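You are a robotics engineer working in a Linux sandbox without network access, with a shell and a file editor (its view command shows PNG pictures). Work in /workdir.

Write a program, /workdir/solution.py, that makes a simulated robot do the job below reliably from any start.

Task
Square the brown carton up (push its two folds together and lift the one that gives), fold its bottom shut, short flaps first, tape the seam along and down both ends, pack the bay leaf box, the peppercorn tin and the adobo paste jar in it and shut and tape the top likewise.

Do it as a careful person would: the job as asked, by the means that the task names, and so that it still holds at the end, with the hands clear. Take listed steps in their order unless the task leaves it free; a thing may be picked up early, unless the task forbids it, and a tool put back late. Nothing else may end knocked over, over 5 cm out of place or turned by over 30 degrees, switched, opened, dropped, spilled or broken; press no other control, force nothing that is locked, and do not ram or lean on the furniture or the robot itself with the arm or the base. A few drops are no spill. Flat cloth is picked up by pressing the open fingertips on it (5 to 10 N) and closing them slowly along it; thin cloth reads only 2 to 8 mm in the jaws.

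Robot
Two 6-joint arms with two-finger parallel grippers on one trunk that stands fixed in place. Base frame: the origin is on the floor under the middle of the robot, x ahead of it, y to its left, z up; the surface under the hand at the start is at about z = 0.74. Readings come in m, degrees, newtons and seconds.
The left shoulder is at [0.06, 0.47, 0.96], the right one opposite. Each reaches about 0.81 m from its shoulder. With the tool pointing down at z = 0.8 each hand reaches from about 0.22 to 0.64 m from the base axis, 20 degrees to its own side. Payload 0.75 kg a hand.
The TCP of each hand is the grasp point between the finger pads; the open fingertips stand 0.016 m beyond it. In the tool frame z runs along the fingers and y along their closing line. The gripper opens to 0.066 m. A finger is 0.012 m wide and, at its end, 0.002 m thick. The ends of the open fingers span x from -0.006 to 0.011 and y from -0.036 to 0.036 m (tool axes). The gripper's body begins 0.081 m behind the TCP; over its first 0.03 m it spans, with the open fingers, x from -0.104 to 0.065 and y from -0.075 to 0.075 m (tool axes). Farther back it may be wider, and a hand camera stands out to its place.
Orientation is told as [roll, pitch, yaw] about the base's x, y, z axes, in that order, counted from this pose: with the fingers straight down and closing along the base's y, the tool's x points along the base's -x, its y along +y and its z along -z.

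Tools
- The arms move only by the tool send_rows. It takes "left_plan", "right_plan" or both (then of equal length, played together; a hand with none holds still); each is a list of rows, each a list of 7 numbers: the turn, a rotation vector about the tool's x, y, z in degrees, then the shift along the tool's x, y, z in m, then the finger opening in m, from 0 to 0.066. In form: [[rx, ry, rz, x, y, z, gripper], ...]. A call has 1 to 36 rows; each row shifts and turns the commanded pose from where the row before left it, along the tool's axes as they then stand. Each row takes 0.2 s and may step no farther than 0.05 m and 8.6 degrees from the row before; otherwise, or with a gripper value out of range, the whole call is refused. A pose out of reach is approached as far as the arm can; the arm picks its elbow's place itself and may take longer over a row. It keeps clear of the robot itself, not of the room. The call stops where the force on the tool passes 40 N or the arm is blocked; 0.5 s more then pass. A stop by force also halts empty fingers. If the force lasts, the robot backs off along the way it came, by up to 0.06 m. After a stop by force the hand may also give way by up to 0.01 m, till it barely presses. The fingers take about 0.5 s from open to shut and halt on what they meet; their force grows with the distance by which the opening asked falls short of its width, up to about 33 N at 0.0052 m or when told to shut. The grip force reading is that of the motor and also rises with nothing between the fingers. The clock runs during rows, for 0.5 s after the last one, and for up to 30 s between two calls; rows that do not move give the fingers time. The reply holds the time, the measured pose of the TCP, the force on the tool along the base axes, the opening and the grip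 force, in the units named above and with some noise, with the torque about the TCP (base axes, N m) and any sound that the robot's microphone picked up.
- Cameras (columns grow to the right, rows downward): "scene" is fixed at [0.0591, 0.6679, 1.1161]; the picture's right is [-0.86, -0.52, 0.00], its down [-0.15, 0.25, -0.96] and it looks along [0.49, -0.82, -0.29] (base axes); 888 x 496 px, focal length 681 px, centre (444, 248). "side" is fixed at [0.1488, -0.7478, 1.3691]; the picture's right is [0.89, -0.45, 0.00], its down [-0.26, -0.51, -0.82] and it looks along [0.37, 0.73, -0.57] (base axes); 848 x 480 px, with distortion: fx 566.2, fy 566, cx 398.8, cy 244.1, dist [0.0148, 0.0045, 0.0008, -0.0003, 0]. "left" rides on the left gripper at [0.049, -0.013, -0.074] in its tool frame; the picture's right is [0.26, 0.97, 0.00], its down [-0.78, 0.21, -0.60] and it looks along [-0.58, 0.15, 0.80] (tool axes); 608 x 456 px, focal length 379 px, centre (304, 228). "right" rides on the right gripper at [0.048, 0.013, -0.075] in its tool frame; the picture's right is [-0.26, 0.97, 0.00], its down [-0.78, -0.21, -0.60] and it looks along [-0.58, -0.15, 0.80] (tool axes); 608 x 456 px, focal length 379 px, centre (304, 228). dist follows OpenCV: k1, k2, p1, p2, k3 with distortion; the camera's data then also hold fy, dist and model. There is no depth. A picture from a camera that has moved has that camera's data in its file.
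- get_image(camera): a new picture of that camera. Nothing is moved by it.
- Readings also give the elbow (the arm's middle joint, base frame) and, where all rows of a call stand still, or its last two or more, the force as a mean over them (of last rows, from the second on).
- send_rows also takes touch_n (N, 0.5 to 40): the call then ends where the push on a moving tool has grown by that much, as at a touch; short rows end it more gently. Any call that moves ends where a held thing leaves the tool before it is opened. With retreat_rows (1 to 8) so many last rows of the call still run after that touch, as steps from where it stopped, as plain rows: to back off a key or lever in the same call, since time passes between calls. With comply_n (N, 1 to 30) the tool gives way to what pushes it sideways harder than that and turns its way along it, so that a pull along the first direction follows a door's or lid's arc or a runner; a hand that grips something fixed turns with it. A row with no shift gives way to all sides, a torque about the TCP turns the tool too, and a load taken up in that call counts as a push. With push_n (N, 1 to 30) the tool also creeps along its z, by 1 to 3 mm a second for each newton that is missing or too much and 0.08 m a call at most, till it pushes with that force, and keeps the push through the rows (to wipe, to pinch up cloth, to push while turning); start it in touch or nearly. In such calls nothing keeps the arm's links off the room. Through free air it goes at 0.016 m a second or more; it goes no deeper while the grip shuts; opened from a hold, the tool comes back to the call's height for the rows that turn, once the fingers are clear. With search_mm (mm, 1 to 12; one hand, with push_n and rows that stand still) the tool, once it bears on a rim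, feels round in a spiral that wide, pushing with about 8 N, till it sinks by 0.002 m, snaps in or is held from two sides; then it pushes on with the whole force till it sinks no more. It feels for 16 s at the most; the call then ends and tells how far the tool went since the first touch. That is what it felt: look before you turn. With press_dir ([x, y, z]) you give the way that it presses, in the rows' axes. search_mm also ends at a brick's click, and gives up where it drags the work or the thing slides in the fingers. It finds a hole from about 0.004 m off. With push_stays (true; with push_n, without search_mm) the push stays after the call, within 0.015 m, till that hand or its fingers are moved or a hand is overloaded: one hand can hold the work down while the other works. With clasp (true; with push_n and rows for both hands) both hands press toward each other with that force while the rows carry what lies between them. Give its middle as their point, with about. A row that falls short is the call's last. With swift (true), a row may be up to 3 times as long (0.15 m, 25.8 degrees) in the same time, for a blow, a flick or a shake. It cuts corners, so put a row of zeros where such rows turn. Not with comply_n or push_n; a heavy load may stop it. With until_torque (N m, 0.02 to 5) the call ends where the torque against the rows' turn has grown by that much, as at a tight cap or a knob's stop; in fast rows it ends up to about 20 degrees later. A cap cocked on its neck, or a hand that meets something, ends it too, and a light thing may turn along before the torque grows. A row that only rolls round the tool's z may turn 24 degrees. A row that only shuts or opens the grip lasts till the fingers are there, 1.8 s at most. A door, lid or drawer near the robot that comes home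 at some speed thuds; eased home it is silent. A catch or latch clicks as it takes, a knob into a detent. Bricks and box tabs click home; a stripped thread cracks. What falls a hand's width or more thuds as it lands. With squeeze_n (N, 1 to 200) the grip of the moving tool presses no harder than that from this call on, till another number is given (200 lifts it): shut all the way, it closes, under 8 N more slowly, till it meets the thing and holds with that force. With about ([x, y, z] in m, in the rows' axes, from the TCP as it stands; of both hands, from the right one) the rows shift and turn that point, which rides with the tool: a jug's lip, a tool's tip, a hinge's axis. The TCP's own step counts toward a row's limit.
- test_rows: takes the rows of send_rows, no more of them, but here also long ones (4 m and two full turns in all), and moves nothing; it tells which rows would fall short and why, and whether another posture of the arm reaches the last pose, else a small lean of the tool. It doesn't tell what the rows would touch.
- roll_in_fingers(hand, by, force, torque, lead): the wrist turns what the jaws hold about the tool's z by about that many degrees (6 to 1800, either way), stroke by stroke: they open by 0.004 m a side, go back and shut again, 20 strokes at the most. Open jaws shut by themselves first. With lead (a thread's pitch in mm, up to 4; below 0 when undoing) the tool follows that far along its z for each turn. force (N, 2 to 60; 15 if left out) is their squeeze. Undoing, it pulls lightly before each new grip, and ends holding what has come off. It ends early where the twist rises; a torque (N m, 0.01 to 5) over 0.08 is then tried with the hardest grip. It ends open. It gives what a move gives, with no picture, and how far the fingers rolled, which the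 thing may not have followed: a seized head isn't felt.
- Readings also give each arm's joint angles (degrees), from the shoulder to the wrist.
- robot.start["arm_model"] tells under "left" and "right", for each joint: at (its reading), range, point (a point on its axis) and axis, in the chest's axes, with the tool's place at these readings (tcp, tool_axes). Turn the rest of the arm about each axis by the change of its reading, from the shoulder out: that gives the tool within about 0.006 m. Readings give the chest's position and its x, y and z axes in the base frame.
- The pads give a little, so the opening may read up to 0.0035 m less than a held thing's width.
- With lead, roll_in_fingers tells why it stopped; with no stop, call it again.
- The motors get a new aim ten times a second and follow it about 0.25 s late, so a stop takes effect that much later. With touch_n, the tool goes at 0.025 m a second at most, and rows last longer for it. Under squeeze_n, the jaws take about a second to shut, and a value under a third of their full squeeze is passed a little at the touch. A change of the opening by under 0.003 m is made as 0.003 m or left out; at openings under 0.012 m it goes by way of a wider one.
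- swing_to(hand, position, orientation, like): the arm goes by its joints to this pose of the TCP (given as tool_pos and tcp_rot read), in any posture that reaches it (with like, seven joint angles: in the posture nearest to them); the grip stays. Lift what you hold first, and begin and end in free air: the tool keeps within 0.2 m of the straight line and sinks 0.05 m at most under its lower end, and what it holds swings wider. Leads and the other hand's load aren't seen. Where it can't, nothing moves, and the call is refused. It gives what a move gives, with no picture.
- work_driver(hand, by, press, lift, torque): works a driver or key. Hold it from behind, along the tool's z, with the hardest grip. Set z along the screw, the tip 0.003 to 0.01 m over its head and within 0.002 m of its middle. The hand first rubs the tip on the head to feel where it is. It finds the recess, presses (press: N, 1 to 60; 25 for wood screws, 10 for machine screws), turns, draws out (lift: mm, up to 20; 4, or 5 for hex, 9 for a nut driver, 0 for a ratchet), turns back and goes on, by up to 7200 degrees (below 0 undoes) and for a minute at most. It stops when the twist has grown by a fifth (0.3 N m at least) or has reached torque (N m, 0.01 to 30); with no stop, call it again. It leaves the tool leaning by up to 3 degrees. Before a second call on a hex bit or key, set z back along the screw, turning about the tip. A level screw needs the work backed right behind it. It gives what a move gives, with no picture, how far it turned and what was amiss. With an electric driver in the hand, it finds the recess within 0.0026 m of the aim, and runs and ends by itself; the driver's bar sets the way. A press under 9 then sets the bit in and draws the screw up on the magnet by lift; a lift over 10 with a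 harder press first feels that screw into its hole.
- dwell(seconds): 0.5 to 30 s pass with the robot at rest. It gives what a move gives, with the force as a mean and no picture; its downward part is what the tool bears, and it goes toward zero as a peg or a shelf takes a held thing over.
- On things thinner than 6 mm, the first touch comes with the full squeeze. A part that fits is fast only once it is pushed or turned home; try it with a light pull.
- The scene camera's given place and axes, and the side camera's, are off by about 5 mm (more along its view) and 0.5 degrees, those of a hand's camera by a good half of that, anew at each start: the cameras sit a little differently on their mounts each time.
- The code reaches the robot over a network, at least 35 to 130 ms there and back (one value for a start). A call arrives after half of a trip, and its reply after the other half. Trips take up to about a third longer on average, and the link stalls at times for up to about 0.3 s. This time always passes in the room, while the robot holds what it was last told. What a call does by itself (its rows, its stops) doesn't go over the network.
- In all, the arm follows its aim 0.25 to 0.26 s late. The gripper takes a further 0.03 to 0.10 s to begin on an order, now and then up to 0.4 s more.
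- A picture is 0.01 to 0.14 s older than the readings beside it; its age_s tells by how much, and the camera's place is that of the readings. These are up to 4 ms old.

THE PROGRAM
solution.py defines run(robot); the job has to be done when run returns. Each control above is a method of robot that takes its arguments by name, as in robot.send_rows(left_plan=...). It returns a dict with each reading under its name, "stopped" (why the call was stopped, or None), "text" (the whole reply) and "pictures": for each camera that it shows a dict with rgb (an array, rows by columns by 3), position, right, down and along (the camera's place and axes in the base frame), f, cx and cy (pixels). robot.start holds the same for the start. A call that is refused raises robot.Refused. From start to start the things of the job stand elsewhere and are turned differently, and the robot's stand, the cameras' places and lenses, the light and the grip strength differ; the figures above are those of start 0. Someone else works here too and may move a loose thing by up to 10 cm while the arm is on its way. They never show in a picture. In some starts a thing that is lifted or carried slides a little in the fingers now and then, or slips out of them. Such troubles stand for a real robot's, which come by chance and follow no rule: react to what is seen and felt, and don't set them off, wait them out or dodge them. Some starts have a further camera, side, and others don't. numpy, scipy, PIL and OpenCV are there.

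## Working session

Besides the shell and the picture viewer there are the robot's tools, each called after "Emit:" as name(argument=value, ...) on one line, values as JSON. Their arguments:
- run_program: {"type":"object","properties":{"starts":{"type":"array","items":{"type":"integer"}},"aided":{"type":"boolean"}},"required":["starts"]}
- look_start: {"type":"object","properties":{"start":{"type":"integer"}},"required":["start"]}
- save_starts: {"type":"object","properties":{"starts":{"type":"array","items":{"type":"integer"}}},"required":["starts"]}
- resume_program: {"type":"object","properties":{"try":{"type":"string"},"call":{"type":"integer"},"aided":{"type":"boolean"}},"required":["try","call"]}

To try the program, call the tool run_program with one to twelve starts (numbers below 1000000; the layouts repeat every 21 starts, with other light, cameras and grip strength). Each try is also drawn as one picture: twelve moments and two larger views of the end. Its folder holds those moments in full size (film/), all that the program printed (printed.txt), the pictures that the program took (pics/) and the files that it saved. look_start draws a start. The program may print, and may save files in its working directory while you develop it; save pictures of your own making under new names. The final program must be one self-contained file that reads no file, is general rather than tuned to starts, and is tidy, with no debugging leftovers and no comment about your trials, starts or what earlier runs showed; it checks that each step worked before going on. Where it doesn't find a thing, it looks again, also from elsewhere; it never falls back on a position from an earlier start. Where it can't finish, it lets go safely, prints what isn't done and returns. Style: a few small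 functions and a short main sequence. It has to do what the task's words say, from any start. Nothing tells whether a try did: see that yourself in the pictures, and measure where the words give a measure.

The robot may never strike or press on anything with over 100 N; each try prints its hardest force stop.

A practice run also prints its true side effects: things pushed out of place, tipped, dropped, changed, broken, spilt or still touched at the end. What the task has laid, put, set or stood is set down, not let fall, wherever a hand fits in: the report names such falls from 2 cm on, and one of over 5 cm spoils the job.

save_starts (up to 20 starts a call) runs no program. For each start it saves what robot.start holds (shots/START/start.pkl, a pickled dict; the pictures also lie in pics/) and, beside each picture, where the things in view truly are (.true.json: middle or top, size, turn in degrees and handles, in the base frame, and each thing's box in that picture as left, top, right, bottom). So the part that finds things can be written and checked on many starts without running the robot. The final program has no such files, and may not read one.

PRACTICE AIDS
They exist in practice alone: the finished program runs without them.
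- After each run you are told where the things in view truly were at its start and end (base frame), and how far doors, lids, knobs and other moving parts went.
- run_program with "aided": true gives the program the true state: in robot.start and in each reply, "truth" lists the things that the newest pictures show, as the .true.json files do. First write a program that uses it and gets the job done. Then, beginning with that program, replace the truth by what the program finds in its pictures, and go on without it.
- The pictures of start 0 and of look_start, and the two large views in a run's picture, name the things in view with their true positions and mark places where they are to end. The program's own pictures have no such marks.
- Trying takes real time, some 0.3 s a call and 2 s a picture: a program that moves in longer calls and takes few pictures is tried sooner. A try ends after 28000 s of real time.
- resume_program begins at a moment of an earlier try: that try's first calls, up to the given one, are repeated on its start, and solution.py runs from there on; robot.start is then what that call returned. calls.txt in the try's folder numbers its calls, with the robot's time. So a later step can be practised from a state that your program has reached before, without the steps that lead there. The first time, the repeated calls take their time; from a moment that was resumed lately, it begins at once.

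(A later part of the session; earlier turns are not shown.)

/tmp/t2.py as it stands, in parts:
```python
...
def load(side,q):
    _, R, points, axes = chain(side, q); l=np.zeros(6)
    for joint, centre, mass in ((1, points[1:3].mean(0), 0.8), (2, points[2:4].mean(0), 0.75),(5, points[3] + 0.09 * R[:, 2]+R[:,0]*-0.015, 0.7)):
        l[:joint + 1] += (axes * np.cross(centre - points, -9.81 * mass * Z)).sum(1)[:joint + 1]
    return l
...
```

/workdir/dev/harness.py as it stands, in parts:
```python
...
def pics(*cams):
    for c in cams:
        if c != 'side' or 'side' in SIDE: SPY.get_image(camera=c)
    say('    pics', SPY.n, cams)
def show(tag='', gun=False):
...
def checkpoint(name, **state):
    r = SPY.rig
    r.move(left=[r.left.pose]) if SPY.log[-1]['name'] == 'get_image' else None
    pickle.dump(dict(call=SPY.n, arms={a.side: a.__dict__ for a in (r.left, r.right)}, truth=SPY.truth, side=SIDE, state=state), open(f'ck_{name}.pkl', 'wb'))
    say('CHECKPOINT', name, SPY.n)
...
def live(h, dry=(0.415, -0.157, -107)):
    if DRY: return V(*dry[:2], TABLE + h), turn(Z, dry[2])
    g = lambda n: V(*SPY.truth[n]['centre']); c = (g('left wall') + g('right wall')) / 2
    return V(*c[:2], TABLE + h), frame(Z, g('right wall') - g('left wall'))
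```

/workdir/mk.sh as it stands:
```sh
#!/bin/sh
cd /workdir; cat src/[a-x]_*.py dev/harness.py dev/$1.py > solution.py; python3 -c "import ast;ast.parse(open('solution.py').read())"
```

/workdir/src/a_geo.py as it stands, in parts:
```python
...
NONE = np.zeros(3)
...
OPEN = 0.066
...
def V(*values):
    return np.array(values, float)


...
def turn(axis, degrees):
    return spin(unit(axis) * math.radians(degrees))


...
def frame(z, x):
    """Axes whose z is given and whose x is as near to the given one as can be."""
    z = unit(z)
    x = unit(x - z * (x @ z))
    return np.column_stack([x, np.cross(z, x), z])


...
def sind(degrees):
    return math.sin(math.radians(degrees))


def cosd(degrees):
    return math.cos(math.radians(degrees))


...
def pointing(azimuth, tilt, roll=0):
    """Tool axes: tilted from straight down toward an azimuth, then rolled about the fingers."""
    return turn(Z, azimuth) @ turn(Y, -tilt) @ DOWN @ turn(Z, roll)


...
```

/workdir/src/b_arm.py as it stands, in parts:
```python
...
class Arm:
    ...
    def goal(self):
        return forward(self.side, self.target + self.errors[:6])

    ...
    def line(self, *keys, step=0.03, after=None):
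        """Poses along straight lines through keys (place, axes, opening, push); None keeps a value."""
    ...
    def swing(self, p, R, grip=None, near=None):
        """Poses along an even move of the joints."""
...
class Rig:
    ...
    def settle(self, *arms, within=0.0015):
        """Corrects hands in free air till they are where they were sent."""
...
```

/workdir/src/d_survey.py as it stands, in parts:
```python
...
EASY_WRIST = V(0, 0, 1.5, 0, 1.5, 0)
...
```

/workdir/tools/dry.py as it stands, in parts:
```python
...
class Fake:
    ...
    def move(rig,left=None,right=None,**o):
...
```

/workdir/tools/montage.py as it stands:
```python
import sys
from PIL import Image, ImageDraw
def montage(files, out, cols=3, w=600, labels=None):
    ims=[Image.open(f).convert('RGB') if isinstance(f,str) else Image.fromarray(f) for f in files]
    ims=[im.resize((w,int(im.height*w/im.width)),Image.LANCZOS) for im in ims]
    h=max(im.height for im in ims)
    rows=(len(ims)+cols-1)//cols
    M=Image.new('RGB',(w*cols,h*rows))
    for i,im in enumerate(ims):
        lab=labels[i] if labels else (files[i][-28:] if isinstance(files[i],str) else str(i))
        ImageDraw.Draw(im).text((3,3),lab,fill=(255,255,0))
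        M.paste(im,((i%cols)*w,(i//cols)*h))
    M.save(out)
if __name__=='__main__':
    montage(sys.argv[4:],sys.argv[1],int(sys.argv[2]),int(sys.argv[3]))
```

```bash
cd /workdir; cat > dev/e12.py <<'E'
RESUME = ('032_start10', 'deep')
def main(rig, L, R, rim, S):
    pics('side'); rim, S = live(0.177); W = lambda a, b, z: rim + S @ V(a, b, z)
    up = lambda k, h: (k[0] + Z * h, *k[1:])
    def near(an, F=0, r=0.062):
        n = V(0, cosd(an), -sind(an)); tip = V(-0.005, -(0.0767 - r * sind(an)), r * cosd(an)) - n * 0.002
        Rt = pointing(-40, np.interp(an, (0, 40, 70), (66, 58, 54)))
        return W(*tip) - Rt @ V(0.002, 0, 0.016), Rt, 0, S @ n * F - Z * F * 0.3 * cosd(an)
    Rt = S @ frame(-Z * cosd(7) - Y * sind(7), -Y)
    k = lambda z, g, F=0: (W(0, 0.028, z) - Rt @ V(0.002, 0, 0.016), Rt, g, -Z * F)
    rig.move(left=L.line((L.goal[0] + V(-0.08, 0.03, 0.14),)))
    rig.move(left=L.swing(*up(near(-30), 0.12)[:3], EASY_WRIST))
    rig.move(left=L.line(near(-20)), right=R.line(k(0.12, 0.048), k(0.035, 0.048), k(0.012, 0.048))); rig.settle(L, R); show('above')
    rig.move(right=R.line(k(0.012, OPEN))); show('open')
    g = OPEN
    for z, F in ((8, 4), (4, 8), (0, 10), (-4, 11), (-8, 11), (-12, 10), (-16, 9), (-20, 8), (-24, 6), (-27, 5)):
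        if R.opening + 0.004 < g - 0.003: g = R.opening + 0.004
        rig.move(right=R.line(k(z / 1000, g, F), step=0.004)); show(f'z {z} g {g * 1000:.0f}')
    checkpoint('wedge', rim=rim, S=S)
    for top, F in ((0, 0), (5, 3), (10, 5), (15, 7), (20, 7), (27, 7), (35, 6), (43, 5), (52, 5), (61, 5), (70, 5)):
        rig.move(left=L.line(near(top, F), step=0.006)); show(f'long {top} {F}')
    pics('side')
    rig.move(left=L.line(*[near(a) for a in range(65, -1, -5)])); show('left off')
    rig.move(right=R.line(k(-0.02, 0.03), k(0.1, 0.03), step=0.01)); show('out')
    checkpoint('near', rim=rim, S=S)
E
./mk.sh e12; python3 tools/dry.py 10 v | tail -4
```

```text
180 613 l span 0.556 wx 0.26 wz 1.07 60>58 44>42 34>34 -56>-54 min|j5| 34 jump 1
182 615 l span 0.555 wx 0.19 wz 1.07 58>79 42>79 34>32 -54>-93 min|j5| 31 jump 4
183 616 r span 0.573 wx 0.47 wz 1.11 71>49 6>6 80>103 52>54 min|j5| 80 jump 3
10 CHECKPOINT near 184 35.69999999999998
```

Emit:
resume_program(try="032_start10", call=155, aided=true)

```text
start 10: the program ran to its end; ended at 309 s after 32 calls; force stops 0; side effects: none; picture: runs/036_start10/film.png
truly, at the start (base frame, m): brown carton middle [0.423, -0.038, 0.742], turned -91.0 degrees; bay leaf box middle [0.579, 0.196, 0.762], turned -166.0 degrees; brown carton inside top [0.379, -0.037, 0.818], turned -91.0 degrees; peppercorn tin middle [0.565, 0.275, 0.764], turned -170.0 degrees; adobo paste jar middle [0.55, 0.353, 0.764], turned -170.0 degrees; pink tray middle [0.565, 0.275, 0.747], turned -170.0 degrees; brown carton left bottom flap middle [0.339, -0.001, 0.748], turned to 0.0 degrees (shut 90.0, open 0.0); brown carton front bottom flap middle [0.335, -0.036, 0.742], turned to 0.0 degrees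 (shut 90.0, open 0.0); brown carton left wall middle [0.424, -0.003, 0.748], turned to 2.0 degrees (shut 90.0, open 0.0); brown carton back bottom flap middle [0.332, -0.186, 0.751], turned to 0.0 degrees (shut 90.0, open 0.0); brown carton right bottom flap middle [0.335, -0.221, 0.744], turned to -0.0 degrees (shut 90.0, open 0.0); brown carton back wall middle [0.421, -0.188, 0.751], turned to 178.0 degrees (shut 90.0, open 0.0); brown carton left top flap middle [0.509, -0.004, 0.748], turned to 0.0 degrees (shut 90.0, open 0.0); brown carton right wall middle [0.42, -0.223, 0.744], turned to 2.0 degrees (shut 90.0, open 0.0); brown carton front top flap middle [0.512, -0.039, 0.742], turned to 0.0 degrees (shut 90.0, open 0.0); brown carton back top flap middle [0.51, -0.189, 0.751], turned to 0.0 degrees (shut 90.0, open 0.0)
truly, at the end (base frame, m): brown carton middle [0.342, -0.14, 0.866], turned -106.0 degrees; bay leaf box middle [0.579, 0.196, 0.762], turned -166.0 degrees; brown carton inside top [0.416, -0.161, 0.911], turned -106.0 degrees; peppercorn tin middle [0.565, 0.275, 0.764], turned -170.0 degrees; adobo paste jar middle [0.55, 0.353, 0.764], turned -170.0 degrees; brown carton front bottom flap middle [0.343, -0.14, 0.955], turned to 1.5 degrees (shut 90.0, open 0.0); brown carton back bottom flap middle [0.488, -0.187, 0.955], turned to 0.4 degrees (shut 90.0, open 0.0); brown carton left bottom flap middle [0.436, -0.087, 0.932], turned to 59.9 degrees (shut 90.0, open 0.0); brown carton right bottom flap middle [0.395, -0.239, 0.931], turned to 62.3 degrees (shut 90.0, open 0.0); brown carton back wall middle [0.489, -0.187, 0.866], turned to 91.9 degrees (shut 90.0, open 0.0); brown carton left wall middle [0.446, -0.056, 0.866], turned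 to 88.1 degrees (shut 90.0, open 0.0); brown carton right wall middle [0.385, -0.271, 0.866], turned to 88.1 degrees (shut 90.0, open 0.0); brown carton front top flap middle [0.342, -0.14, 0.778], turned to 0.1 degrees (shut 90.0, open 0.0); brown carton left top flap middle [0.446, -0.056, 0.782], turned to 0.0 degrees (shut 90.0, open 0.0); brown carton back top flap middle [0.488, -0.187, 0.778], turned to 1.4 degrees (shut 90.0, open 0.0); brown carton right top flap middle [0.384, -0.271, 0.782], turned to -0.0 degrees (shut 90.0, open 0.0)
truly, parts that move: brown carton left bottom flap turns from 90 (shut) to 0 (open) degrees: 0 at the start, 0 to 88.9 on the way, 59.9 at the end; brown carton front bottom flap turns from 90 (shut) to 0 (open) degrees: 0 at the start, -0.4 to 14.3 on the way, 1.5 at the end; brown carton left wall turns from 90 (shut) to 0 (open) degrees: 2 at the start, 2 to 89 on the way, 88.1 at the end; brown carton back bottom flap turns from 90 (shut) to 0 (open) degrees: 0 at the start, -0.2 to 3.8 on the way, 0.4 at the end; brown carton right bottom flap turns from 90 (shut) to 0 (open) degrees: -0 at the start, -0 to 90.2 on the way, 62.3 at the end; brown carton back wall turns from 90 (shut) to 0 (open) degrees: 178 at the start, 91 to 178 on the way, 91.9 at the end; brown carton left top flap turns from 90 (shut) to 0 (open) degrees: 0 at the start, 0 to 0 on the way, 0 at the end; brown carton right wall turns from 90 (shut) to 0 (open) degrees: 2 at the start, 2 to 89 on the way, 88.1 at the end
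```

```bash
cd /workdir; ./lg | sed 's/ t=[0-9]*//'
```

```text
runs/036_start10
    pics 156 ('side',)
[162] above l:e0/0/1 F-2/10/0 r:e1/0/-2 F14/9/2 o48 w 87.4 b 60/62/-0/-0 t 0/-0/1/1 343/-131/866 -107/90
[163] open l:e0/0/1 F-1/10/0 r:e0/0/-2 F11/8/0 o66 w 87.2 b 60/62/-0/-0 t 0/-0/1/1 342/-133/866 -107/90
[164] z 8 g 66 l:e0/0/1 F-2/9/2 r:e-0/0/-0 F9/6/8 o64 w 87.2 b 62/64/-0/-0 t 0/-0/1/1 342/-133/866 -107/90
[165] z 4 g 66 l:e0/0/1 F-1/8/1 r:e0/0/1 F6/4/15 o62 w 87.2 b 63/66/-0/-0 t 0/-0/1/1 342/-133/866 -107/90
[166] z 0 g 66 l:e0/0/1 F-1/8/1 r:e0/0/3 F-2/-2/20 o60 w 87.3 b 65/67/-0/-0 t 0/-0/1/1 342/-133/866 -107/90
[167] z -4 g 66 l:e0/0/1 F-0/8/1 r:e2/-0/6 F-1/-2/27 o59 w 87.3 b 66/69/-0/-0 t 0/-0/0/2 343/-134/866 -107/90
[168] z -8 g 63 l:e0/0/1 F-1/6/1 r:e2/-1/3 F-2/-2/25 o53 w 87.4 b 72/75/-0/-0 t 0/-0/0/2 343/-134/866 -107/90
[169] z -12 g 57 l:e0/0/1 F-1/8/2 r:e1/-1/-9 F5/3/17 o46 w 87.7 b 85/86/-0/-0 t 0/-0/0/2 343/-135/866 -107/90
[170] z -16 g 50 l:e0/0/1 F-1/6/1 r:e1/-1/-6 F4/2/17 o46 w 87.6 b 86/87/-0/-0 t 0/-0/0/2 343/-134/866 -107/90
[171] z -20 g 50 l:e0/0/1 F-0/6/1 r:e1/-1/-3 F3/3/18 o46 w 87.6 b 86/88/-0/-0 t 0/-0/0/2 343/-134/866 -107/90
[172] z -24 g 50 l:e0/0/1 F-1/6/0 r:e2/-1/0 F6/4/20 o46 w 87.4 b 87/89/-0/0 t 0/-0/0/2 344/-134/866 -107/90
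[173] z -27 g 50 l:e0/0/1 F-1/6/1 r:e2/-1/3 F8/4/21 o46 w 87.4 b 87/89/-0/1 t 0/-0/0/2 344/-134/866 -107/90
CHECKPOINT wedge 173
[174] long 0 0 l:e-1/0/-0 F-3/10/1 r:e2/-1/3 F6/2/21 o46 w 87.4 b 87/89/-0/1 t 0/-0/0/2 344/-134/866 -107/90
[175] long 5 3 l:e-0/-0/-3 F-6/11/0 r:e2/-1/3 F6/3/19 o46 w 87.5 b 87/89/4/1 t 0/-0/0/3 344/-134/866 -107/90
[176] long 10 5 l:e-1/-1/-7 F-7/12/1 r:e4/-2/3 F6/2/18 o46 w 87.6 b 87/89/8/1 t 0/-0/0/4 345/-135/867 -107/90
[177] long 15 7 l:e-3/-1/-11 F-9/12/2 r:e5/-2/3 F6/3/16 o46 w 87.7 b 87/89/11/2 t 0/-0/0/4 346/-136/868 -107/90
[178] long 20 7 l:e-8/-3/-14 F-10/13/3 r:e5/-2/3 F6/3/16 o46 w 87.7 b 87/90/12/2 t 0/-0/0/4 347/-136/868 -107/90
[179] long 27 7 l:e-15/-6/-16 F-10/15/3 r:e7/-3/2 F7/2/16 o46 w 87.7 b 87/90/13/2 t 0/-0/0/5 348/-136/867 -107/90
[180] long 35 6 l:e-24/-9/-15 F-12/14/2 r:e7/-3/2 F7/2/15 o46 w 87.8 b 87/90/14/2 t 0/-0/0/6 349/-137/867 -107/90
[181] long 43 5 l:e-33/-13/-15 F-11/15/3 r:e8/-3/2 F7/2/15 o47 w 87.8 b 87/90/14/2 t 0/-0/0/7 349/-137/867 -107/90
[182] long 52 5 l:e-40/-17/-16 F-14/15/4 r:e10/-5/2 F8/2/15 o47 w 87.9 b 87/89/14/2 t 0/-0/0/9 351/-140/867 -107/90
[183] long 61 5 l:e-47/-18/-18 F-15/17/3 r:e12/-8/2 F8/2/14 o47 w 88.3 b 88/89/10/3 t 0/-0/0/11 353/-143/867 -107/90
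[184] long 70 5 l:e-53/-22/-18 F-16/17/3 r:e13/-9/2 F10/1/14 o47 w 88.8 b 88/90/6/4 t 0/-0/0/12 354/-146/867 -107/91
    pics 185 ('side',)
[186] left off l:e-1/1/-1 F4/-14/-4 r:e9/-8/2 F7/0/18 o47 w 89.0 b 89/90/2/4 t 0/-0/0/8 350/-145/869 -107/91
[187] out l:e-1/1/0 F4/-12/-3 r:e-1/0/-4 F-15/-10/-6 o30 w 88.1 b 60/62/2/0 t 0/-0/0/1 342/-140/866 -106/90
CHECKPOINT near 187
```

```bash
cd /workdir; cat > dev/e13.py <<'E'
RESUME = ('036_start10', 'wedge')
def main(rig, L, R, rim, S):
    pics('side'); rim, S = live(0.177); W = lambda a, b, z: rim + S @ V(a, b, z)
    up = lambda k, h: (k[0] + Z * h, *k[1:])
    def near(an, F=0, r=0.063):
        n = V(0, cosd(an), -sind(an)); tip = V(-0.005, -(0.0767 - r * sind(an)), r * cosd(an)) - n * 0.002
        Rt = pointing(-40, np.interp(an, (0, 40, 70), (68, 60, 54)))
        return W(*tip) - Rt @ V(0.002, 0, 0.016), Rt, 0, S @ n * F
    for top, F in ((0, 0), (5, 3), (10, 6), (15, 8.5), (20, 9), (25, 9), (30, 8), (36, 7), (43, 6), (52, 5), (61, 5), (70, 5)):
        rig.move(left=L.line(near(top, F), step=0.006)); show(f'long {top} {F}')
    pics('side')
    rig.move(left=L.line(*[near(a) for a in range(65, -1, -5)])); show('left off')
    rig.move(right=R.line((R.goal[0] + Z * 0.006, None, 0.03, NONE), (R.goal[0] + Z * 0.12,), step=0.01)); show('out')
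    checkpoint('near', rim=rim, S=S)
E
./mk.sh e13; python3 tools/dry.py 10 v | tail -3
```

```text
187 604 l span 0.555 wx 0.19 wz 1.06 58>80 42>85 35>32 -54>-99 min|j5| 31 jump 4
188 605 r span 0.570 wx 0.47 wz 1.11 71>51 6>6 80>102 51>54 min|j5| 80 jump 2
10 CHECKPOINT near 189 16.8
```

Emit:
resume_program(try="036_start10", call=173, aided=true)

```text
start 10: the program ran to its end; ended at 310 s after 16 calls; force stops 0; side effects: none; picture: runs/037_start10/film.png
truly, at the start (base frame, m): brown carton middle [0.423, -0.038, 0.742], turned -91.0 degrees; bay leaf box middle [0.579, 0.196, 0.762], turned -166.0 degrees; brown carton inside top [0.379, -0.037, 0.818], turned -91.0 degrees; peppercorn tin middle [0.565, 0.275, 0.764], turned -170.0 degrees; adobo paste jar middle [0.55, 0.353, 0.764], turned -170.0 degrees; pink tray middle [0.565, 0.275, 0.747], turned -170.0 degrees; brown carton left bottom flap middle [0.339, -0.001, 0.748], turned to 0.0 degrees (shut 90.0, open 0.0); brown carton front bottom flap middle [0.335, -0.036, 0.742], turned to 0.0 degrees (shut 90.0, open 0.0); brown carton left wall middle [0.424, -0.003, 0.748], turned to 2.0 degrees (shut 90.0, open 0.0); brown carton back bottom flap middle [0.332, -0.186, 0.751], turned to 0.0 degrees (shut 90.0, open 0.0); brown carton right bottom flap middle [0.335, -0.221, 0.744], turned to -0.0 degrees (shut 90.0, open 0.0); brown carton back wall middle [0.421, -0.188, 0.751], turned to 178.0 degrees (shut 90.0, open 0.0); brown carton left top flap middle [0.509, -0.004, 0.748], turned to 0.0 degrees (shut 90.0, open 0.0); brown carton right wall middle [0.42, -0.223, 0.744], turned to 2.0 degrees (shut 90.0, open 0.0); brown carton front top flap middle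 [0.512, -0.039, 0.742], turned to 0.0 degrees (shut 90.0, open 0.0); brown carton back top flap middle [0.51, -0.189, 0.751], turned to 0.0 degrees (shut 90.0, open 0.0)
truly, at the end (base frame, m): brown carton middle [0.342, -0.138, 0.866], turned -107.0 degrees; bay leaf box middle [0.579, 0.196, 0.762], turned -166.0 degrees; brown carton inside top [0.415, -0.161, 0.911], turned -107.0 degrees; peppercorn tin middle [0.565, 0.275, 0.764], turned -170.0 degrees; adobo paste jar middle [0.55, 0.353, 0.764], turned -170.0 degrees; brown carton front bottom flap middle [0.363, -0.145, 0.948], turned to 36.6 degrees (shut 90.0, open 0.0); brown carton back bottom flap middle [0.487, -0.185, 0.955], turned to 0.9 degrees (shut 90.0, open 0.0); brown carton left bottom flap middle [0.436, -0.091, 0.916], turned to 86.5 degrees (shut 90.0, open 0.0); brown carton right bottom flap middle [0.394, -0.232, 0.917], turned to 84.5 degrees (shut 90.0, open 0.0); brown carton back wall middle [0.488, -0.185, 0.866], turned to 90.9 degrees (shut 90.0, open 0.0); brown carton left wall middle [0.448, -0.055, 0.866], turned to 89.1 degrees (shut 90.0, open 0.0); brown carton right wall middle [0.382, -0.269, 0.866], turned to 89.1 degrees (shut 90.0, open 0.0); brown carton front top flap middle [0.342, -0.138, 0.778], turned to 0.3 degrees (shut 90.0, open 0.0); brown carton left top flap middle [0.448, -0.055, 0.782], turned to 0.0 degrees (shut 90.0, open 0.0); brown carton back top flap middle [0.487, -0.185, 0.778], turned to 2.0 degrees (shut 90.0, open 0.0); brown carton right top flap middle [0.382, -0.269, 0.782], turned to -0.0 degrees (shut 90.0, open 0.0)
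truly, parts that move: brown carton left bottom flap turns from 90 (shut) to 0 (open) degrees: 0 at the start, 0 to 89.4 on the way, 86.5 at the end; brown carton front bottom flap turns from 90 (shut) to 0 (open) degrees: 0 at the start, -0.4 to 78.8 on the way, 36.6 at the end; brown carton left wall turns from 90 (shut) to 0 (open) degrees: 2 at the start, 2 to 89.1 on the way, 89.1 at the end; brown carton back bottom flap turns from 90 (shut) to 0 (open) degrees: 0 at the start, -0.2 to 2.6 on the way, 0.9 at the end; brown carton right bottom flap turns from 90 (shut) to 0 (open) degrees: -0 at the start, -0 to 89.6 on the way, 84.5 at the end; brown carton back wall turns from 90 (shut) to 0 (open) degrees: 178 at the start, 90.9 to 178 on the way, 90.9 at the end; brown carton left top flap turns from 90 (shut) to 0 (open) degrees: 0 at the start, 0 to 0 on the way, 0 at the end; brown carton right wall turns from 90 (shut) to 0 (open) degrees: 2 at the start, 2 to 89.1 on the way, 89.1 at the end
```

```bash
cd /workdir; ./lg | sed 's/ t=[0-9]*//'
```

```text
runs/037_start10
    pics 174 ('side',)
[175] long 0 0 l:e-2/-1/1 F-4/11/1 r:e2/-1/3 F6/3/20 o46 w 87.4 b 87/89/0/1 t 0/-0/0/2 344/-134/866 -107/90
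[176] long 5 3 l:e-1/-1/-0 F-6/11/1 r:e3/-1/3 F5/3/20 o46 w 87.5 b 87/89/5/1 t 0/-0/0/3 344/-135/867 -107/90
[177] long 10 6 l:e2/0/-2 F-8/12/2 r:e4/-2/3 F6/1/18 o46 w 87.6 b 87/89/11/1 t 0/-0/0/3 346/-135/867 -107/90
[178] long 15 8.5 l:e2/1/-4 F-10/12/3 r:e5/-2/3 F6/3/16 o46 w 87.7 b 87/90/15/2 t 0/-0/0/4 347/-136/868 -107/91
[179] long 20 9 l:e-1/-0/-7 F-9/12/3 r:e6/-3/3 F6/1/16 o46 w 87.8 b 87/90/18/2 t 0/-0/0/4 347/-136/868 -107/91
[180] long 25 9 l:e-2/-0/-8 F-11/12/4 r:e6/-3/3 F5/2/17 o47 w 87.9 b 88/90/23/2 t 0/-0/0/5 347/-137/868 -107/91
[181] long 30 8 l:e-3/-1/-9 F-10/13/5 r:e7/-3/3 F7/1/16 o47 w 88.1 b 88/89/27/2 t 0/-0/0/6 349/-137/867 -107/90
[182] long 36 7 l:e-4/-1/-8 F-10/14/5 r:e7/-3/2 F6/2/16 o47 w 88.2 b 88/89/34/2 t 0/-0/0/7 349/-138/866 -107/90
[183] long 43 6 l:e-5/-1/-7 F-9/14/6 r:e7/-3/2 F6/1/15 o47 w 88.3 b 88/89/41/2 t 0/-0/0/7 349/-138/866 -107/90
[184] long 52 5 l:e-6/-1/-5 F-8/15/5 r:e7/-3/2 F5/2/16 o47 w 88.4 b 88/89/52/2 t 0/-0/0/7 349/-139/866 -107/90
[185] long 61 5 l:e-5/-2/-7 F-7/13/5 r:e7/-3/2 F5/0/16 o47 w 88.6 b 89/90/66/2 t 0/-0/0/7 349/-139/866 -107/90
[186] long 70 5 l:e-6/-2/-7 F-6/14/6 r:e7/-3/2 F5/1/16 o48 w 88.8 b 89/90/78/3 t 0/-0/0/7 349/-139/866 -107/90
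    pics 187 ('side',)
[188] left off l:e-0/0/-1 F4/-14/-3 r:e5/-2/2 F3/0/17 o48 w 88.9 b 89/90/39/2 t 0/-0/0/6 347/-139/866 -107/90
[189] out l:e-0/1/0 F3/-12/-3 r:e-1/-1/-2 F-12/-9/-6 o30 w 89.1 b 86/84/37/1 t 0/-0/0/2 342/-138/866 -107/90
CHECKPOINT near 189
```

```bash
cd /workdir; cat dev/e4.py; ls view | head -50; python3 - <<'E'
import json,glob
for f in glob.glob('/workdir/shots/10/pics/*.true.json'):
    for t in json.load(open(f))['things']:
        if 'gun' in t['name']: print(f,t)
E
```

```text
ROLLER = V(0.136, -0.056, 0); BLADE = V(0.125, -0.030, 0)
def main(rig, L, R):
    o, yaw, m = calibrate(rig); B = turn(Z, yaw)
    say('calib', o, yaw, m.round(1), *[np.degrees(a.errors[:6]).round(1) for a in (L, R)], SPY.truth.get('brown carton'))
    rig.move(left=L.swing(*looking('left', V(0.36, 0.2, 1.15), V(0.46, 0.15, TABLE), 90), OPEN, EASY_WRIST), right=R.swing(*looking('right', V(0.38, -0.55, 1.15), V(0.43, -0.55, TABLE), 0), OPEN, EASY_WRIST))
    pics('left', 'right')
    for k in ('red tape gun', 'leaflet', 'pink tray'): say(SPY.truth.get(k))
    checkpoint('cal', o=o, yaw=yaw)
    if START in SQ: square(rig, L, R, o, B, *SQ[START])
    elif START in GUN: gun(rig, L, R, o, B, *GUN[START])
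SQ = {5: ('edge', 25, 22, 0.04), 10: ('edge', 25, 5, 0.04), 31: ('edge', 8, 5, 0.04), 16: ('edge', 35, 22, 0.025), 18: ('edge', 35, 22, 0.055), 26: ('edge', 25, 22, 0.015), 6: ('inner', 25, 20, 0.04)}
def square(rig, L, R, o, B, kind, tl, tr, over):
    u, v = B[:, 0], B[:, 1]; W = lambda a, b, z: o + B @ V(a, b, z)
    RL = frame(u * sind(tl) - Z * cosd(tl), -u); RR = frame(-u * sind(tr) - Z * cosd(tr), u); tl_, tr_ = V(-0.002, 0, 0.016), V(-0.002, 0, 0.016); g = 0
    if kind == 'inner': RR = frame(-u * sind(tr) - Z * cosd(tr), -v); s = np.sign(RR[:, 1] @ u); tr_ = V(0.0025, s * 0.033, 0.016); g = OPEN
    l = lambda a, z: (W(a, 0, z) - RL @ tl_, RL, 0); r = lambda a, z: (W(a, 0, z) - RR @ tr_, RR, g)
    rig.move(left=L.swing(*l(-0.122, 0.07), EASY_WRIST), right=R.swing(*r(0.272, 0.09), EASY_WRIST)); show('above')
    rig.move(left=L.line(l(-0.122, 0.02), step=0.02), right=R.line(r(0.272, 0.025), step=0.02)); rig.settle(L, R); show('settled')
    rig.move(left=L.line(l(-0.122, 0.0), step=0.007), right=R.line(r(0.272, 0.002), step=0.007)); pics('side', 'scene'); show('down')
    for d in np.arange(0, over + 0.001, over / 4):
        if rig.move(left=L.line(l(-0.11 + d, 0), step=0.005), right=R.line(r(0.26 - d, 0.002), step=0.005)): break
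        show(f'in {d:.3f}')
    pics('side')
    for th in (4, 7, 11, 16, 22, 30, 40, 50, 60, 70, 80, 90, 97):
        wall = SPY.truth['left wall']['now']; d = over if wall < 8 else 0.008
        if th > 22 and wall < 8: break
        if rig.move(left=L.line(l(-0.11 + d, 0), step=0.008), right=R.line(r(0.11 + 0.15 * cosd(th) - d, 0.15 * sind(th) * (1 - th / 900) - 0.003), step=0.008)): break
        show(f'arc {th}')
        if th in (16, 60): pics('side')
    pics('side', 'scene')
    rig.move(left=L.line((L.at[0] - u * 0.01,), (L.at[0] - u * 0.03 + Z * 0.1,), step=0.015), right=R.line((R.at[0] + u * 0.04,), (R.at[0] + u * 0.06 + Z * 0.05,), step=0.015)); show('released')
    SPY.dwell(seconds=3); pics('side', 'scene'); show('later')
    checkpoint('sq', o=o, B=B)
GUN = {27: (-0.048, 0, 1, -125, 0.004, True), 8: (-0.048, 0, 1, -105, 0.008, False), 20: (-0.05, 40, 1, -125, 0.006, True), 52: (-0.07, 55, 1, -100, 0.006, True), 48: (-0.048, 0, 1, -110, 0.012, True)}
def gun(rig, L, R, o, B, gx, lean, flip, phi, press, hold):
    t = SPY.truth['red tape gun']; c = SPY.truth['brown carton']; W = lambda a, b, z: o + B @ V(a, b, z)
    G = turn(Z, t['yaw']); g0 = V(*t['handles'][0]) + (W(0.26, 0, 0) - V(*c['centre'][:2], TABLE) - turn(Z, c['yaw']) @ V(0.26, 0, 0)) - G @ V(-0.093, -0.02, 0)
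    Rg = frame(X * sind(lean) - Z * cosd(lean), -X * flip); pg = V(gx, -0.02, 0)
    hand = lambda p, Q, pt=V(0, 0, 0): (p + Q @ (pg - pt), Q @ Rg)
    rig.move(left=park(L), right=R.swing(*hand(g0 + Z * 0.08, G), 0.045, EASY_WRIST)); rig.move(right=R.line(hand(g0 + Z * 0.04, G))); rig.settle(R); show('over', 1)
    rig.move(right=R.line(hand(g0, G), step=0.012)); rig.settle(R, within=0.002); pics('right'); show('at', 1)
    rig.move(right=R.line((None, None, 0), (None,), (None,), (None,))); show('shut', 1); say(SPY.rep['right_gripper_force'])
    rig.move(right=R.line(hand(g0 + Z * 0.12, G), step=0.012)); pics('side', 'scene', 'right'); show('lifted', 1); SPY.dwell(seconds=2); show('dwelt', 1)
    rig.move(right=R.line(hand(g0 + Z * 0.2, G)))
    s = turn(Z, 185 if lean < 30 else 205) @ X
    def Q(phi): x = s * cosd(phi) + Z * sind(phi); return frame(np.cross(Z, s), x)
    a = W(0.17, -0.03, 0.0125 + 0.012) - s * 0.07
    RL = frame(unit(W(-0.03, 0, 0.22) - SHOULDER['left']) * 1.3 - Z, B[:, 0])
    rig.move(left=L.swing(W(-0.03, 0, 0.06), RL, OPEN, EASY_WRIST) if hold else L.swing(*looking('left', W(-0.1, -0.05, 0.22), W(0.17, 0, 0.04), 90), OPEN, EASY_WRIST),
             right=R.swing(*hand(a + Z * 0.1, Q(phi), ROLLER)))
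    rig.move(right=R.line(hand(a + Z * 0.06, Q(phi), ROLLER)))
    rig.settle(R); pics('side', 'scene', 'left', 'right'); show('upright', 1)
    if hold: rig.move(left=L.line((W(-0.03, 0, 0.012),), step=0.012))
    checkpoint('up', o=o, B=B)
    for z in (0.02, 0.01, 0.004, 0, -press):
        rig.move(right=R.line(hand(a + Z * z, Q(phi), ROLLER), step=0.008)); show(f'press {z}', 1)
    pics('side', 'left')
    for d in (0.02, 0.05, 0.09, 0.13):
        rig.move(right=R.line(hand(a + s * d - Z * press, Q(phi), ROLLER), step=0.008)); show(f'drag {d}', 1)
    pics('side', 'scene', 'left')
    checkpoint('dragged', o=o, B=B)
    e = a + s * 0.13
    if START in (27, 20):
        rig.move(right=R.line(hand(e + Z * 0.04 + s * 0.02, Q(phi), ROLLER), step=0.008)); show('raised', 1); pics('side', 'left'); e = e + Z * 0.04 + s * 0.02
    for f in (-90, -70, -55, -42, -30, -20):
        if f < phi: continue
        if inverse('right', *hand(e + Z * 0.06, Q(f), ROLLER)) is None or inverse('right', *hand(e, Q(f), ROLLER)) is None: break
        last = f
        lift = max(0, -(Q(f) @ (BLADE - ROLLER))[2] - 0.012)
        rig.move(right=R.line(hand(e + Z * (lift - press), Q(f), ROLLER), step=0.012)); show(f'tilt {f}', 1)
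        if f in (-55, -30): pics('side', 'left')
    rig.move(right=R.line(hand(e + Z * 0.06 + s * 0.03, Q(last), ROLLER), step=0.01)); show('away', 1); pics('side', 'scene', 'left', 'right')
a.png
b.png
rect_004_start10.png
rect_004_start18.png
rect_004_start6.png
```

```bash
cd /workdir; grep -h -A3 -i "gun" runs/008_start10/log.txt | head -5 | cut -c1-400; ls runs/008_start52/pics | head -40; grep -n "lifted\|upright\|press\|drag" runs/008_start52/log.txt | cut -c1-260 | head -14; python3 - <<'E'
from PIL import Image
import glob
f=[p for p in sorted(glob.glob('/workdir/runs/008_start52/pics/*left*.png'))]
print(f[-6:])
E
```

```text
{'name': 'red tape gun', 'centre': [0.456, -0.462, 0.769], 'size': [0.307, 0.125, 0.058], 'yaw': -9.0, 'tilt': 0, 'foot_top_z': [0.74, 0.798], 'handles': [[0.361, -0.464, 0.769]], 'call': 28}
None
{'name': 'pink tray', 'centre': [0.565, 0.275, 0.747], 'size': [0.17, 0.26, 0.014], 'yaw': -170.0, 'tilt': 0, 'foot_top_z': [0.74, 0.754], 'call': 28}
CHECKPOINT cal 29
000_left.json
000_left.png
000_right.json
000_right.png
000_scene.json
000_scene.png
000_side.json
000_side.png
004_right.json
004_right.png
006_right.json
006_right.png
009_right.json
009_right.png
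011_right.json
011_right.png
014_right.json
014_right.png
016_right.json
016_right.png
020_left.json
020_left.png
023_left.json
023_left.png
026_left.json
026_left.png
028_left.json
028_left.png
031_left.json
031_left.png
035_left.json
035_left.png
036_right.json
036_right.png
044_right.json
044_right.png
048_side.json
048_side.png
049_scene.json
049_scene.png
13:[40] lifted t=74 l:e-1/-0/2 F3/0/-2 o66 r:e-6/-3/-8 F-1/1/-12 o22 wall 2.0 bot 0/-0/0/0 top 0/-0/0/0 [0.423, -0.038, 0.742] -91.0 0 | gun [0.451, -0.466, 0.87] -10.0 10 in hand -31/12/60 10/-5/-23  M [-0.09, 0.24, 0.02]
16:[51] upright t=90 l:e-0/-4/1 F-4/3/3 o66 r:e0/0/0 F-14/-6/-8 o22 wall 2.0 bot 0/-0/0/0 top 0/-0/0/0 [0.423, -0.038, 0.742] -91.0 0 | gun [0.479, -0.164, 0.965] 47.0 94 in hand -41/13/59 8/-4/-21  M [-0.15, -0.16, -0.1]
18:[53] press 0.02 t=93 l:e8/-13/30 F-7/9/23 o64 r:e1/2/8 F2/1/1 o22 wall 2.0 bot 0/-0/0/0 top 0/-0/0/0 [0.423, -0.038, 0.742] -91.0 0 | gun [0.479, -0.161, 0.933] 50.0 94 in hand -40/12/59 8/-4/-21  M [-0.27, 0.22, 0.08]
19:[54] press 0.01 t=94 l:e8/-14/30 F-7/9/22 o65 r:e1/2/8 F1/0/0 o22 wall 2.0 bot 0/-0/0/0 top 0/-0/0/0 [0.423, -0.038, 0.742] -91.0 0 | gun [0.48, -0.162, 0.924] 48.0 94 in hand -40/12/58 9/-4/-21  M [-0.18, 0.28, 0.12]
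20:[55] press 0.004 t=95 l:e8/-14/30 F-8/9/23 o64 r:e2/1/8 F2/1/0 o22 wall 2.0 bot 0/-0/0/0 top 0/-0/0/0 [0.423, -0.038, 0.742] -91.0 0 | gun [0.481, -0.162, 0.917] 47.0 94 in hand -41/13/59 7/-5/-21  M [-0.23, 0.23, 0.15]
21:[56] press 0 t=96 l:e8/-14/30 F-7/9/22 o64 r:e2/1/8 F2/0/1 o22 wall 2.0 bot 0/-0/0/0 top 0/-0/0/0 [0.423, -0.038, 0.742] -91.0 0 | gun [0.48, -0.162, 0.913] 47.0 94 in hand -40/12/59 7/-4/-21  M [-0.28, 0.21, 0.13]
22:[57] press -0.006 t=96 l:e8/-14/30 F-6/7/22 o64 r:e2/4/14 F5/2/7 o22 wall 2.0 bot 0/-0/0/0 top 0/-0/0/0 [0.423, -0.038, 0.742] -91.0 0 | gun [0.481, -0.159, 0.913] 48.0 94 in hand -41/12/59 8/-4/-21  M [-0.36, 0.34, 0.13]
24:[60] drag 0.02 t=98 l:e8/-14/30 F-6/9/22 o65 r:e2/4/13 F13/5/1 o22 wall 2.0 bot 0/-0/0/0 top 0/-0/0/0 [0.423, -0.038, 0.742] -91.0 0 | gun [0.464, -0.167, 0.914] 46.0 94 in hand -40/12/58 9/-4/-21  M [-0.18, 0.1, 0.14]
25:[61] drag 0.05 t=99 l:e8/-14/30 F-6/7/23 o65 r:e2/4/13 F12/6/0 o22 wall 2.0 bot 0/-0/0/0 top 0/-0/0/0 [0.423, -0.038, 0.742] -91.0 0 | gun [0.437, -0.179, 0.914] 46.0 94 in hand -40/13/58 8/-4/-22  M [-0.17, 0.14, 0.14]
26:[62] drag 0.09 t=101 l:e8/-14/30 F-6/8/22 o64 r:e2/3/13 F11/4/-0 o22 wall 2.0 bot 0/-0/0/0 top 0/-0/0/0 [0.423, -0.038, 0.742] -91.0 0 | gun [0.4, -0.197, 0.914] 46.0 94 in hand -40/13/58 9/-4/-21  M [-0.15, 0.17, 0.16]
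27:[63] drag 0.13 t=103 l:e8/-14/30 F-6/7/20 o64 r:e3/3/13 F10/4/-2 o22 wall 2.0 bot 0/-0/0/0 top 0/-0/0/0 [0.423, -0.038, 0.742] -91.0 0 | gun [0.364, -0.214, 0.913] 47.0 94 in hand -40/12/59 9/-4/-21  M [-0.08, 0.07, 0.03]
29:CHECKPOINT dragged 67
['/workdir/runs/008_start52/pics/031_left.png', '/workdir/runs/008_start52/pics/035_left.png', '/workdir/runs/008_start52/pics/061_left.png', '/workdir/runs/008_start52/pics/071_left.png', '/workdir/runs/008_start52/pics/079_left.png', '/workdir/runs/008_start52/pics/087_left.png']
```

```bash
cd /workdir; python3 tools/montage.py view/a.png 2 760 runs/008_start52/pics/061_left.png $(ls runs/008_start52/pics/0[56]*_side.png | head -1) $(ls runs/008_start52/pics/0[56]*_scene.png | head -1) runs/008_start52/pics/036_right.png
```

```text
(no output)
```

View /workdir/view/a.png

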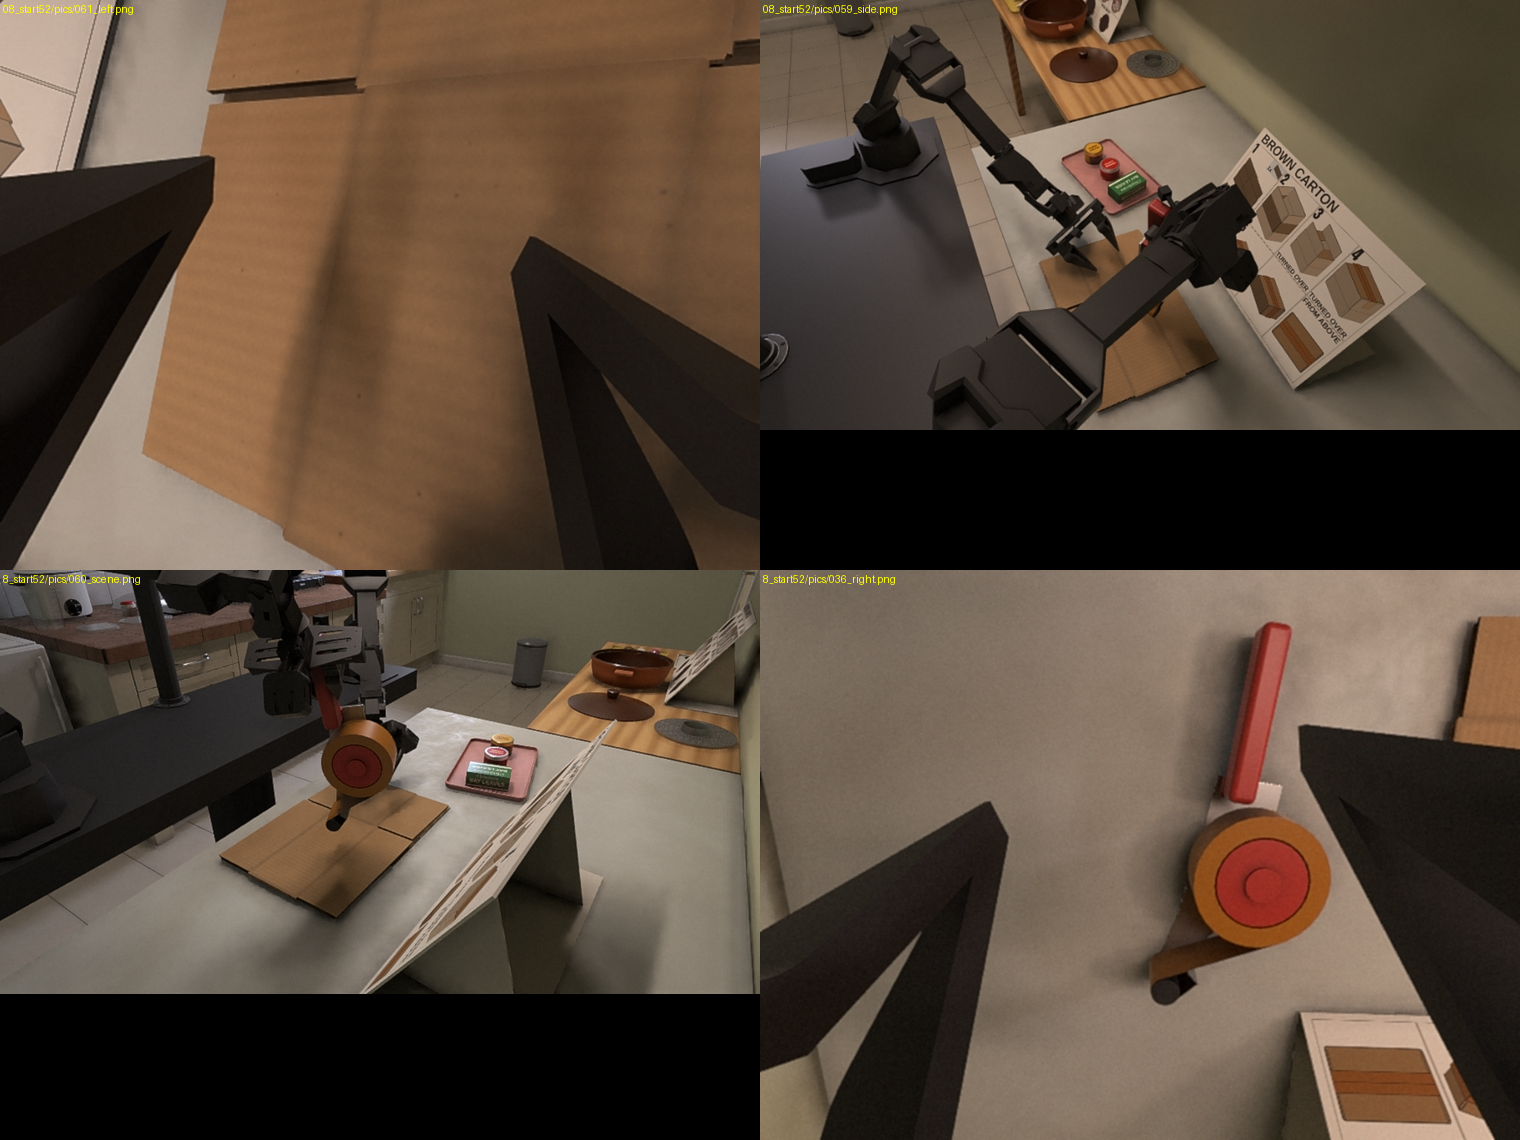

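```bash
cd /workdir; for s in 27 8 20 52 48; do echo == $s; grep -h "\] at \|shut\|lifted\|upright\|press -\|drag 0.13\|Trouble\|away" runs/008_start$s/log.txt | sed 's/ t=.* r:/ r:/; s/ wall.*| gun/ /' | cut -c1-170; done
```

```text
== 27
[37] at r:e0/0/0 F2/-1/5 o45  [0.425, -0.502, 0.769] 1.0 0 in hand -51/17/0 43/0/0  M [0.03, 0.26, 0.04]
[38] shut r:e-1/-0/-0 F2/-2/9 o22  [0.425, -0.501, 0.769] 1.0 0 in hand -52/18/-0 42/2/-0  M [0.06, 0.55, 0.1]
[42] lifted r:e-3/0/-4 F3/-1/-12 o22  [0.419, -0.501, 0.852] 1.0 38 in hand -48/17/33 27/1/-23  M [-0.14, -0.08, -0.03]
[53] upright r:e1/1/-1 F-3/-1/-3 o22  [0.425, -0.23, 0.97] 62.0 122 in hand -45/22/38 26/4/-24  M [-0.48, 0.23, 0.0]
[59] press -0.004 r:e-1/1/4 F-5/-0/0 o22  [0.423, -0.23, 0.91] 62.0 122 in hand -45/20/37 27/4/-23  M [0.05, 0.25, 0.12]
[65] drag 0.13 r:e-0/1/4 F5/-0/-13 o22  [0.294, -0.241, 0.911] 61.0 122 in hand -45/20/37 26/4/-23  M [0.06, 0.23, -0.05]
[83] away r:e3/1/2 F10/0/-13 o22  [0.438, -0.228, 0.864] 141.0 105 in hand -38/19/38 34/2/-24  M [0.0, -0.2, 0.0]
== 8
[37] at r:e-4/1/-3 F-2/1/-6 o45  [0.456, -0.545, 0.769] 0.0 0 in hand -54/15/-4 40/-2/-2  M [-0.02, -0.3, -0.04]
[38] shut r:e-4/1/-2 F-3/0/1 o22  [0.456, -0.544, 0.769] 0.0 0 in hand -54/16/-3 40/-1/-1  M [-0.17, -0.29, -0.05]
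[42] lifted r:e2/0/1 F1/-1/-12 o22  [0.458, -0.545, 0.856] 1.0 39 in hand -51/16/34 22/-2/-23  M [-0.09, 0.05, 0.0]
[53] upright r:e0/0/-2 F6/-1/-4 o22  [0.497, -0.273, 0.967] 79.0 127 in hand -49/18/34 25/1/-26  M [-0.21, 0.17, 0.26]
[59] press -0.008 r:e-1/0/4 F-4/0/0 o22  [0.496, -0.273, 0.905] 78.0 127 in hand -49/17/34 25/0/-24  M [0.07, 0.18, 0.08]
[65] drag 0.13 r:e1/-1/7 F7/-0/-12 o22  [0.369, -0.286, 0.909] 77.0 127 in hand -48/17/33 25/1/-26  M [0.0, 0.15, -0.04]
[80] away r:e3/-1/7 F12/0/-11 o22  [0.48, -0.271, 0.83] 140.0 106 in hand -38/17/38 32/2/-25  M [0.1, -0.11, -0.05]
== 20
    raise Trouble(f'the {self.side} hand cannot reach {np.round(p, 3)}')
<run_path>.Trouble: the right hand cannot reach [ 0.508 -0.594  0.769]
== 52
[35] at r:e0/-1/0 F-3/-0/7 o45  [0.456, -0.462, 0.769] -9.0 0 in hand -38/15/54 16/-4/-22  M [0.01, 0.17, -0.01]
[36] shut r:e0/-1/-0 F-2/0/5 o22  [0.456, -0.463, 0.769] -9.0 0 in hand -38/13/54 16/-5/-23  M [-0.17, 0.22, -0.15]
[40] lifted r:e-6/-3/-8 F-1/1/-12 o22  [0.451, -0.466, 0.87] -10.0 10 in hand -31/12/60 10/-5/-23  M [-0.09, 0.24, 0.02]
[51] upright r:e0/0/0 F-14/-6/-8 o22  [0.479, -0.164, 0.965] 47.0 94 in hand -41/13/59 8/-4/-21  M [-0.15, -0.16, -0.1]
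[57] press -0.006 r:e2/4/14 F5/2/7 o22  [0.481, -0.159, 0.913] 48.0 94 in hand -41/12/59 8/-4/-21  M [-0.36, 0.34, 0.13]
[63] drag 0.13 r:e3/3/13 F10/4/-2 o22  [0.364, -0.214, 0.913] 47.0 94 in hand -40/12/59 9/-4/-21  M [-0.08, 0.07, 0.03]
[70] away r:e1/1/7 F17/8/-4 o22  [0.395, -0.203, 0.94] -163.0 93 in hand -42/12/60 8/-3/-19  M [-0.09, -0.34, -0.1]
== 48
[37] at r:e0/-0/0 F1/-1/3 o45  [0.425, -0.502, 0.769] 1.0 0 in hand -50/17/1 44/1/0  M [0.02, 0.26, 0.02]
[38] shut r:e0/-0/-0 F-3/-0/5 o22  [0.425, -0.501, 0.769] 1.0 0 in hand -50/18/-0 44/2/-1  M [-0.09, -0.47, -0.04]
[42] lifted r:e-2/-1/-3 F1/-1/-10 o22  [0.42, -0.502, 0.853] 0.0 39 in hand -47/18/32 27/2/-26  M [-0.2, -0.2, 0.07]
[53] upright r:e3/0/0 F-2/-0/-3 o22  [0.466, -0.229, 0.976] 74.0 127 in hand -43/21/36 29/5/-24  M [-0.48, 0.18, -0.01]
[59] press -0.012 r:e1/1/3 F-5/-1/0 o22  [0.464, -0.228, 0.907] 74.0 127 in hand -43/20/36 29/5/-23  M [0.05, 0.21, 0.11]
[65] drag 0.13 r:e2/2/6 F7/0/-13 o22  [0.336, -0.239, 0.91] 73.0 126 in hand -44/20/36 30/5/-23  M [-0.01, 0.2, 0.0]
[80] away r:e3/3/6 F9/0/-11 o22  [0.463, -0.227, 0.83] 143.0 103 in hand -33/19/35 40/2/-24  M [0.18, -0.03, 0.05]
```

```bash
cd /workdir; cat > dev/e14.py <<'E'
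RESUME = ('037_start10', 'near')
def main(rig, L, R, rim, S):
    pics('side'); rim, S = live(0.177); W = lambda a, b, z: rim + S @ V(a, b, z)
    up = lambda k, h: (k[0] + Z * h, *k[1:])
    def brace(gap=0, F=0):
        Rt = pointing(-40, 68)
        return W(0, -0.0775 - gap, -0.012) - Rt @ V(0.002, 0, 0.016), Rt, 0, S @ Y * F
    def far(an, F=0, D=0, r=0.062):
        t = np.interp(an, (15, 38, 50, 88), (0, 20, 20, 0)); g = OPEN
        r = np.interp(an, (50, 90), (r, 0.046))
        n = V(0, -cosd(an), -sind(an)); tip = V(0, 0.0757 - r * sind(an), r * cosd(an)) - n * 0.002
        Rt = turn(X, -t) @ frame(-Z, X); sg = np.sign(Rt[1, 1])
        return W(*tip) - S @ Rt @ V(0.002, sg * g / 2, 0.016), S @ Rt, g, S @ n * F - Z * D
    rig.move(left=L.line(brace(0.02)), right=R.line(up(far(-15), 0.04)))
    rig.move(right=R.line(far(-12))); rig.settle(L, R); show('ready')
    rig.move(left=L.line(brace(), step=0.007), right=R.line(far(0), step=0.007))
    for top, F, D in ((5, 3, 1), (10, 5.5, 2.5), (15, 8, 4), (20, 8, 4), (26, 7.5, 4), (32, 6.5, 3), (40, 5.5, 2), (50, 5, 1), (60, 5, 2), (70, 5, 3), (80, 5, 5), (90, 5, 7)):
        rig.move(left=L.line(brace(0, F * cosd(top) * np.interp(top, (50, 70), (1, 0))), step=0.006), right=R.line(far(top, F, D), step=0.006)); show(f'far {top} {F}')
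    pics('side')
    rig.move(left=L.line(brace(0.03)), right=R.line((R.goal[0], None, None, NONE), (R.goal[0] + Z * 0.1,), step=0.01)); show('out')
    checkpoint('roof', rim=rim, S=S)
E
./mk.sh e14; python3 tools/dry.py 10 v | grep " r " | cut -c1-90
```

```text
190 606 r span 0.578 wx 0.47 wz 1.22 51>47 6>-0 102>100 54>-37 min|j5| 100 jump 7
191 607 r span 0.568 wx 0.47 wz 1.19 47>57 -0>-0 100>92 -37>-37 min|j5| 92 jump 6
192 608 r span 0.555 wx 0.46 wz 1.19 57>60 0>0 92>91 -37>-36 min|j5| 91 jump 1
193 610 r span 0.549 wx 0.45 wz 1.19 60>61 0>-0 91>90 -36>-35 min|j5| 90 jump 1
194 610 r span 0.546 wx 0.45 wz 1.19 61>63 0>-0 90>89 -35>-35 min|j5| 89 jump 1
195 610 r span 0.543 wx 0.44 wz 1.19 63>64 0>0 89>89 -35>-34 min|j5| 89 jump 1
196 610 r span 0.549 wx 0.45 wz 1.19 64>61 0>4 89>92 -34>-35 min|j5| 89 jump 4
197 610 r span 0.556 wx 0.47 wz 1.19 61>58 4>8 92>97 -35>-36 min|j5| 92 jump 4
198 610 r span 0.562 wx 0.48 wz 1.19 58>55 8>12 97>101 -36>-37 min|j5| 97 jump 4
199 610 r span 0.566 wx 0.49 wz 1.18 55>53 12>16 101>104 -37>-37 min|j5| 101 jump 4
200 610 r span 0.562 wx 0.48 wz 1.17 53>57 16>16 104>102 -37>-37 min|j5| 102 jump 2
201 610 r span 0.553 wx 0.46 wz 1.16 57>64 16>12 102>94 -37>-36 min|j5| 94 jump 2
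202 610 r span 0.538 wx 0.44 wz 1.16 64>70 12>8 94>87 -36>-35 min|j5| 87 jump 2
203 610 r span 0.524 wx 0.42 wz 1.15 70>75 8>4 87>81 -35>-33 min|j5| 81 jump 2
204 610 r span 0.510 wx 0.41 wz 1.13 75>79 4>-0 81>76 -33>-31 min|j5| 76 jump 2
206 612 r span 0.547 wx 0.41 wz 1.13 79>62 -0>-0 76>94 -31>-31 min|j5| 76 jump 2
```

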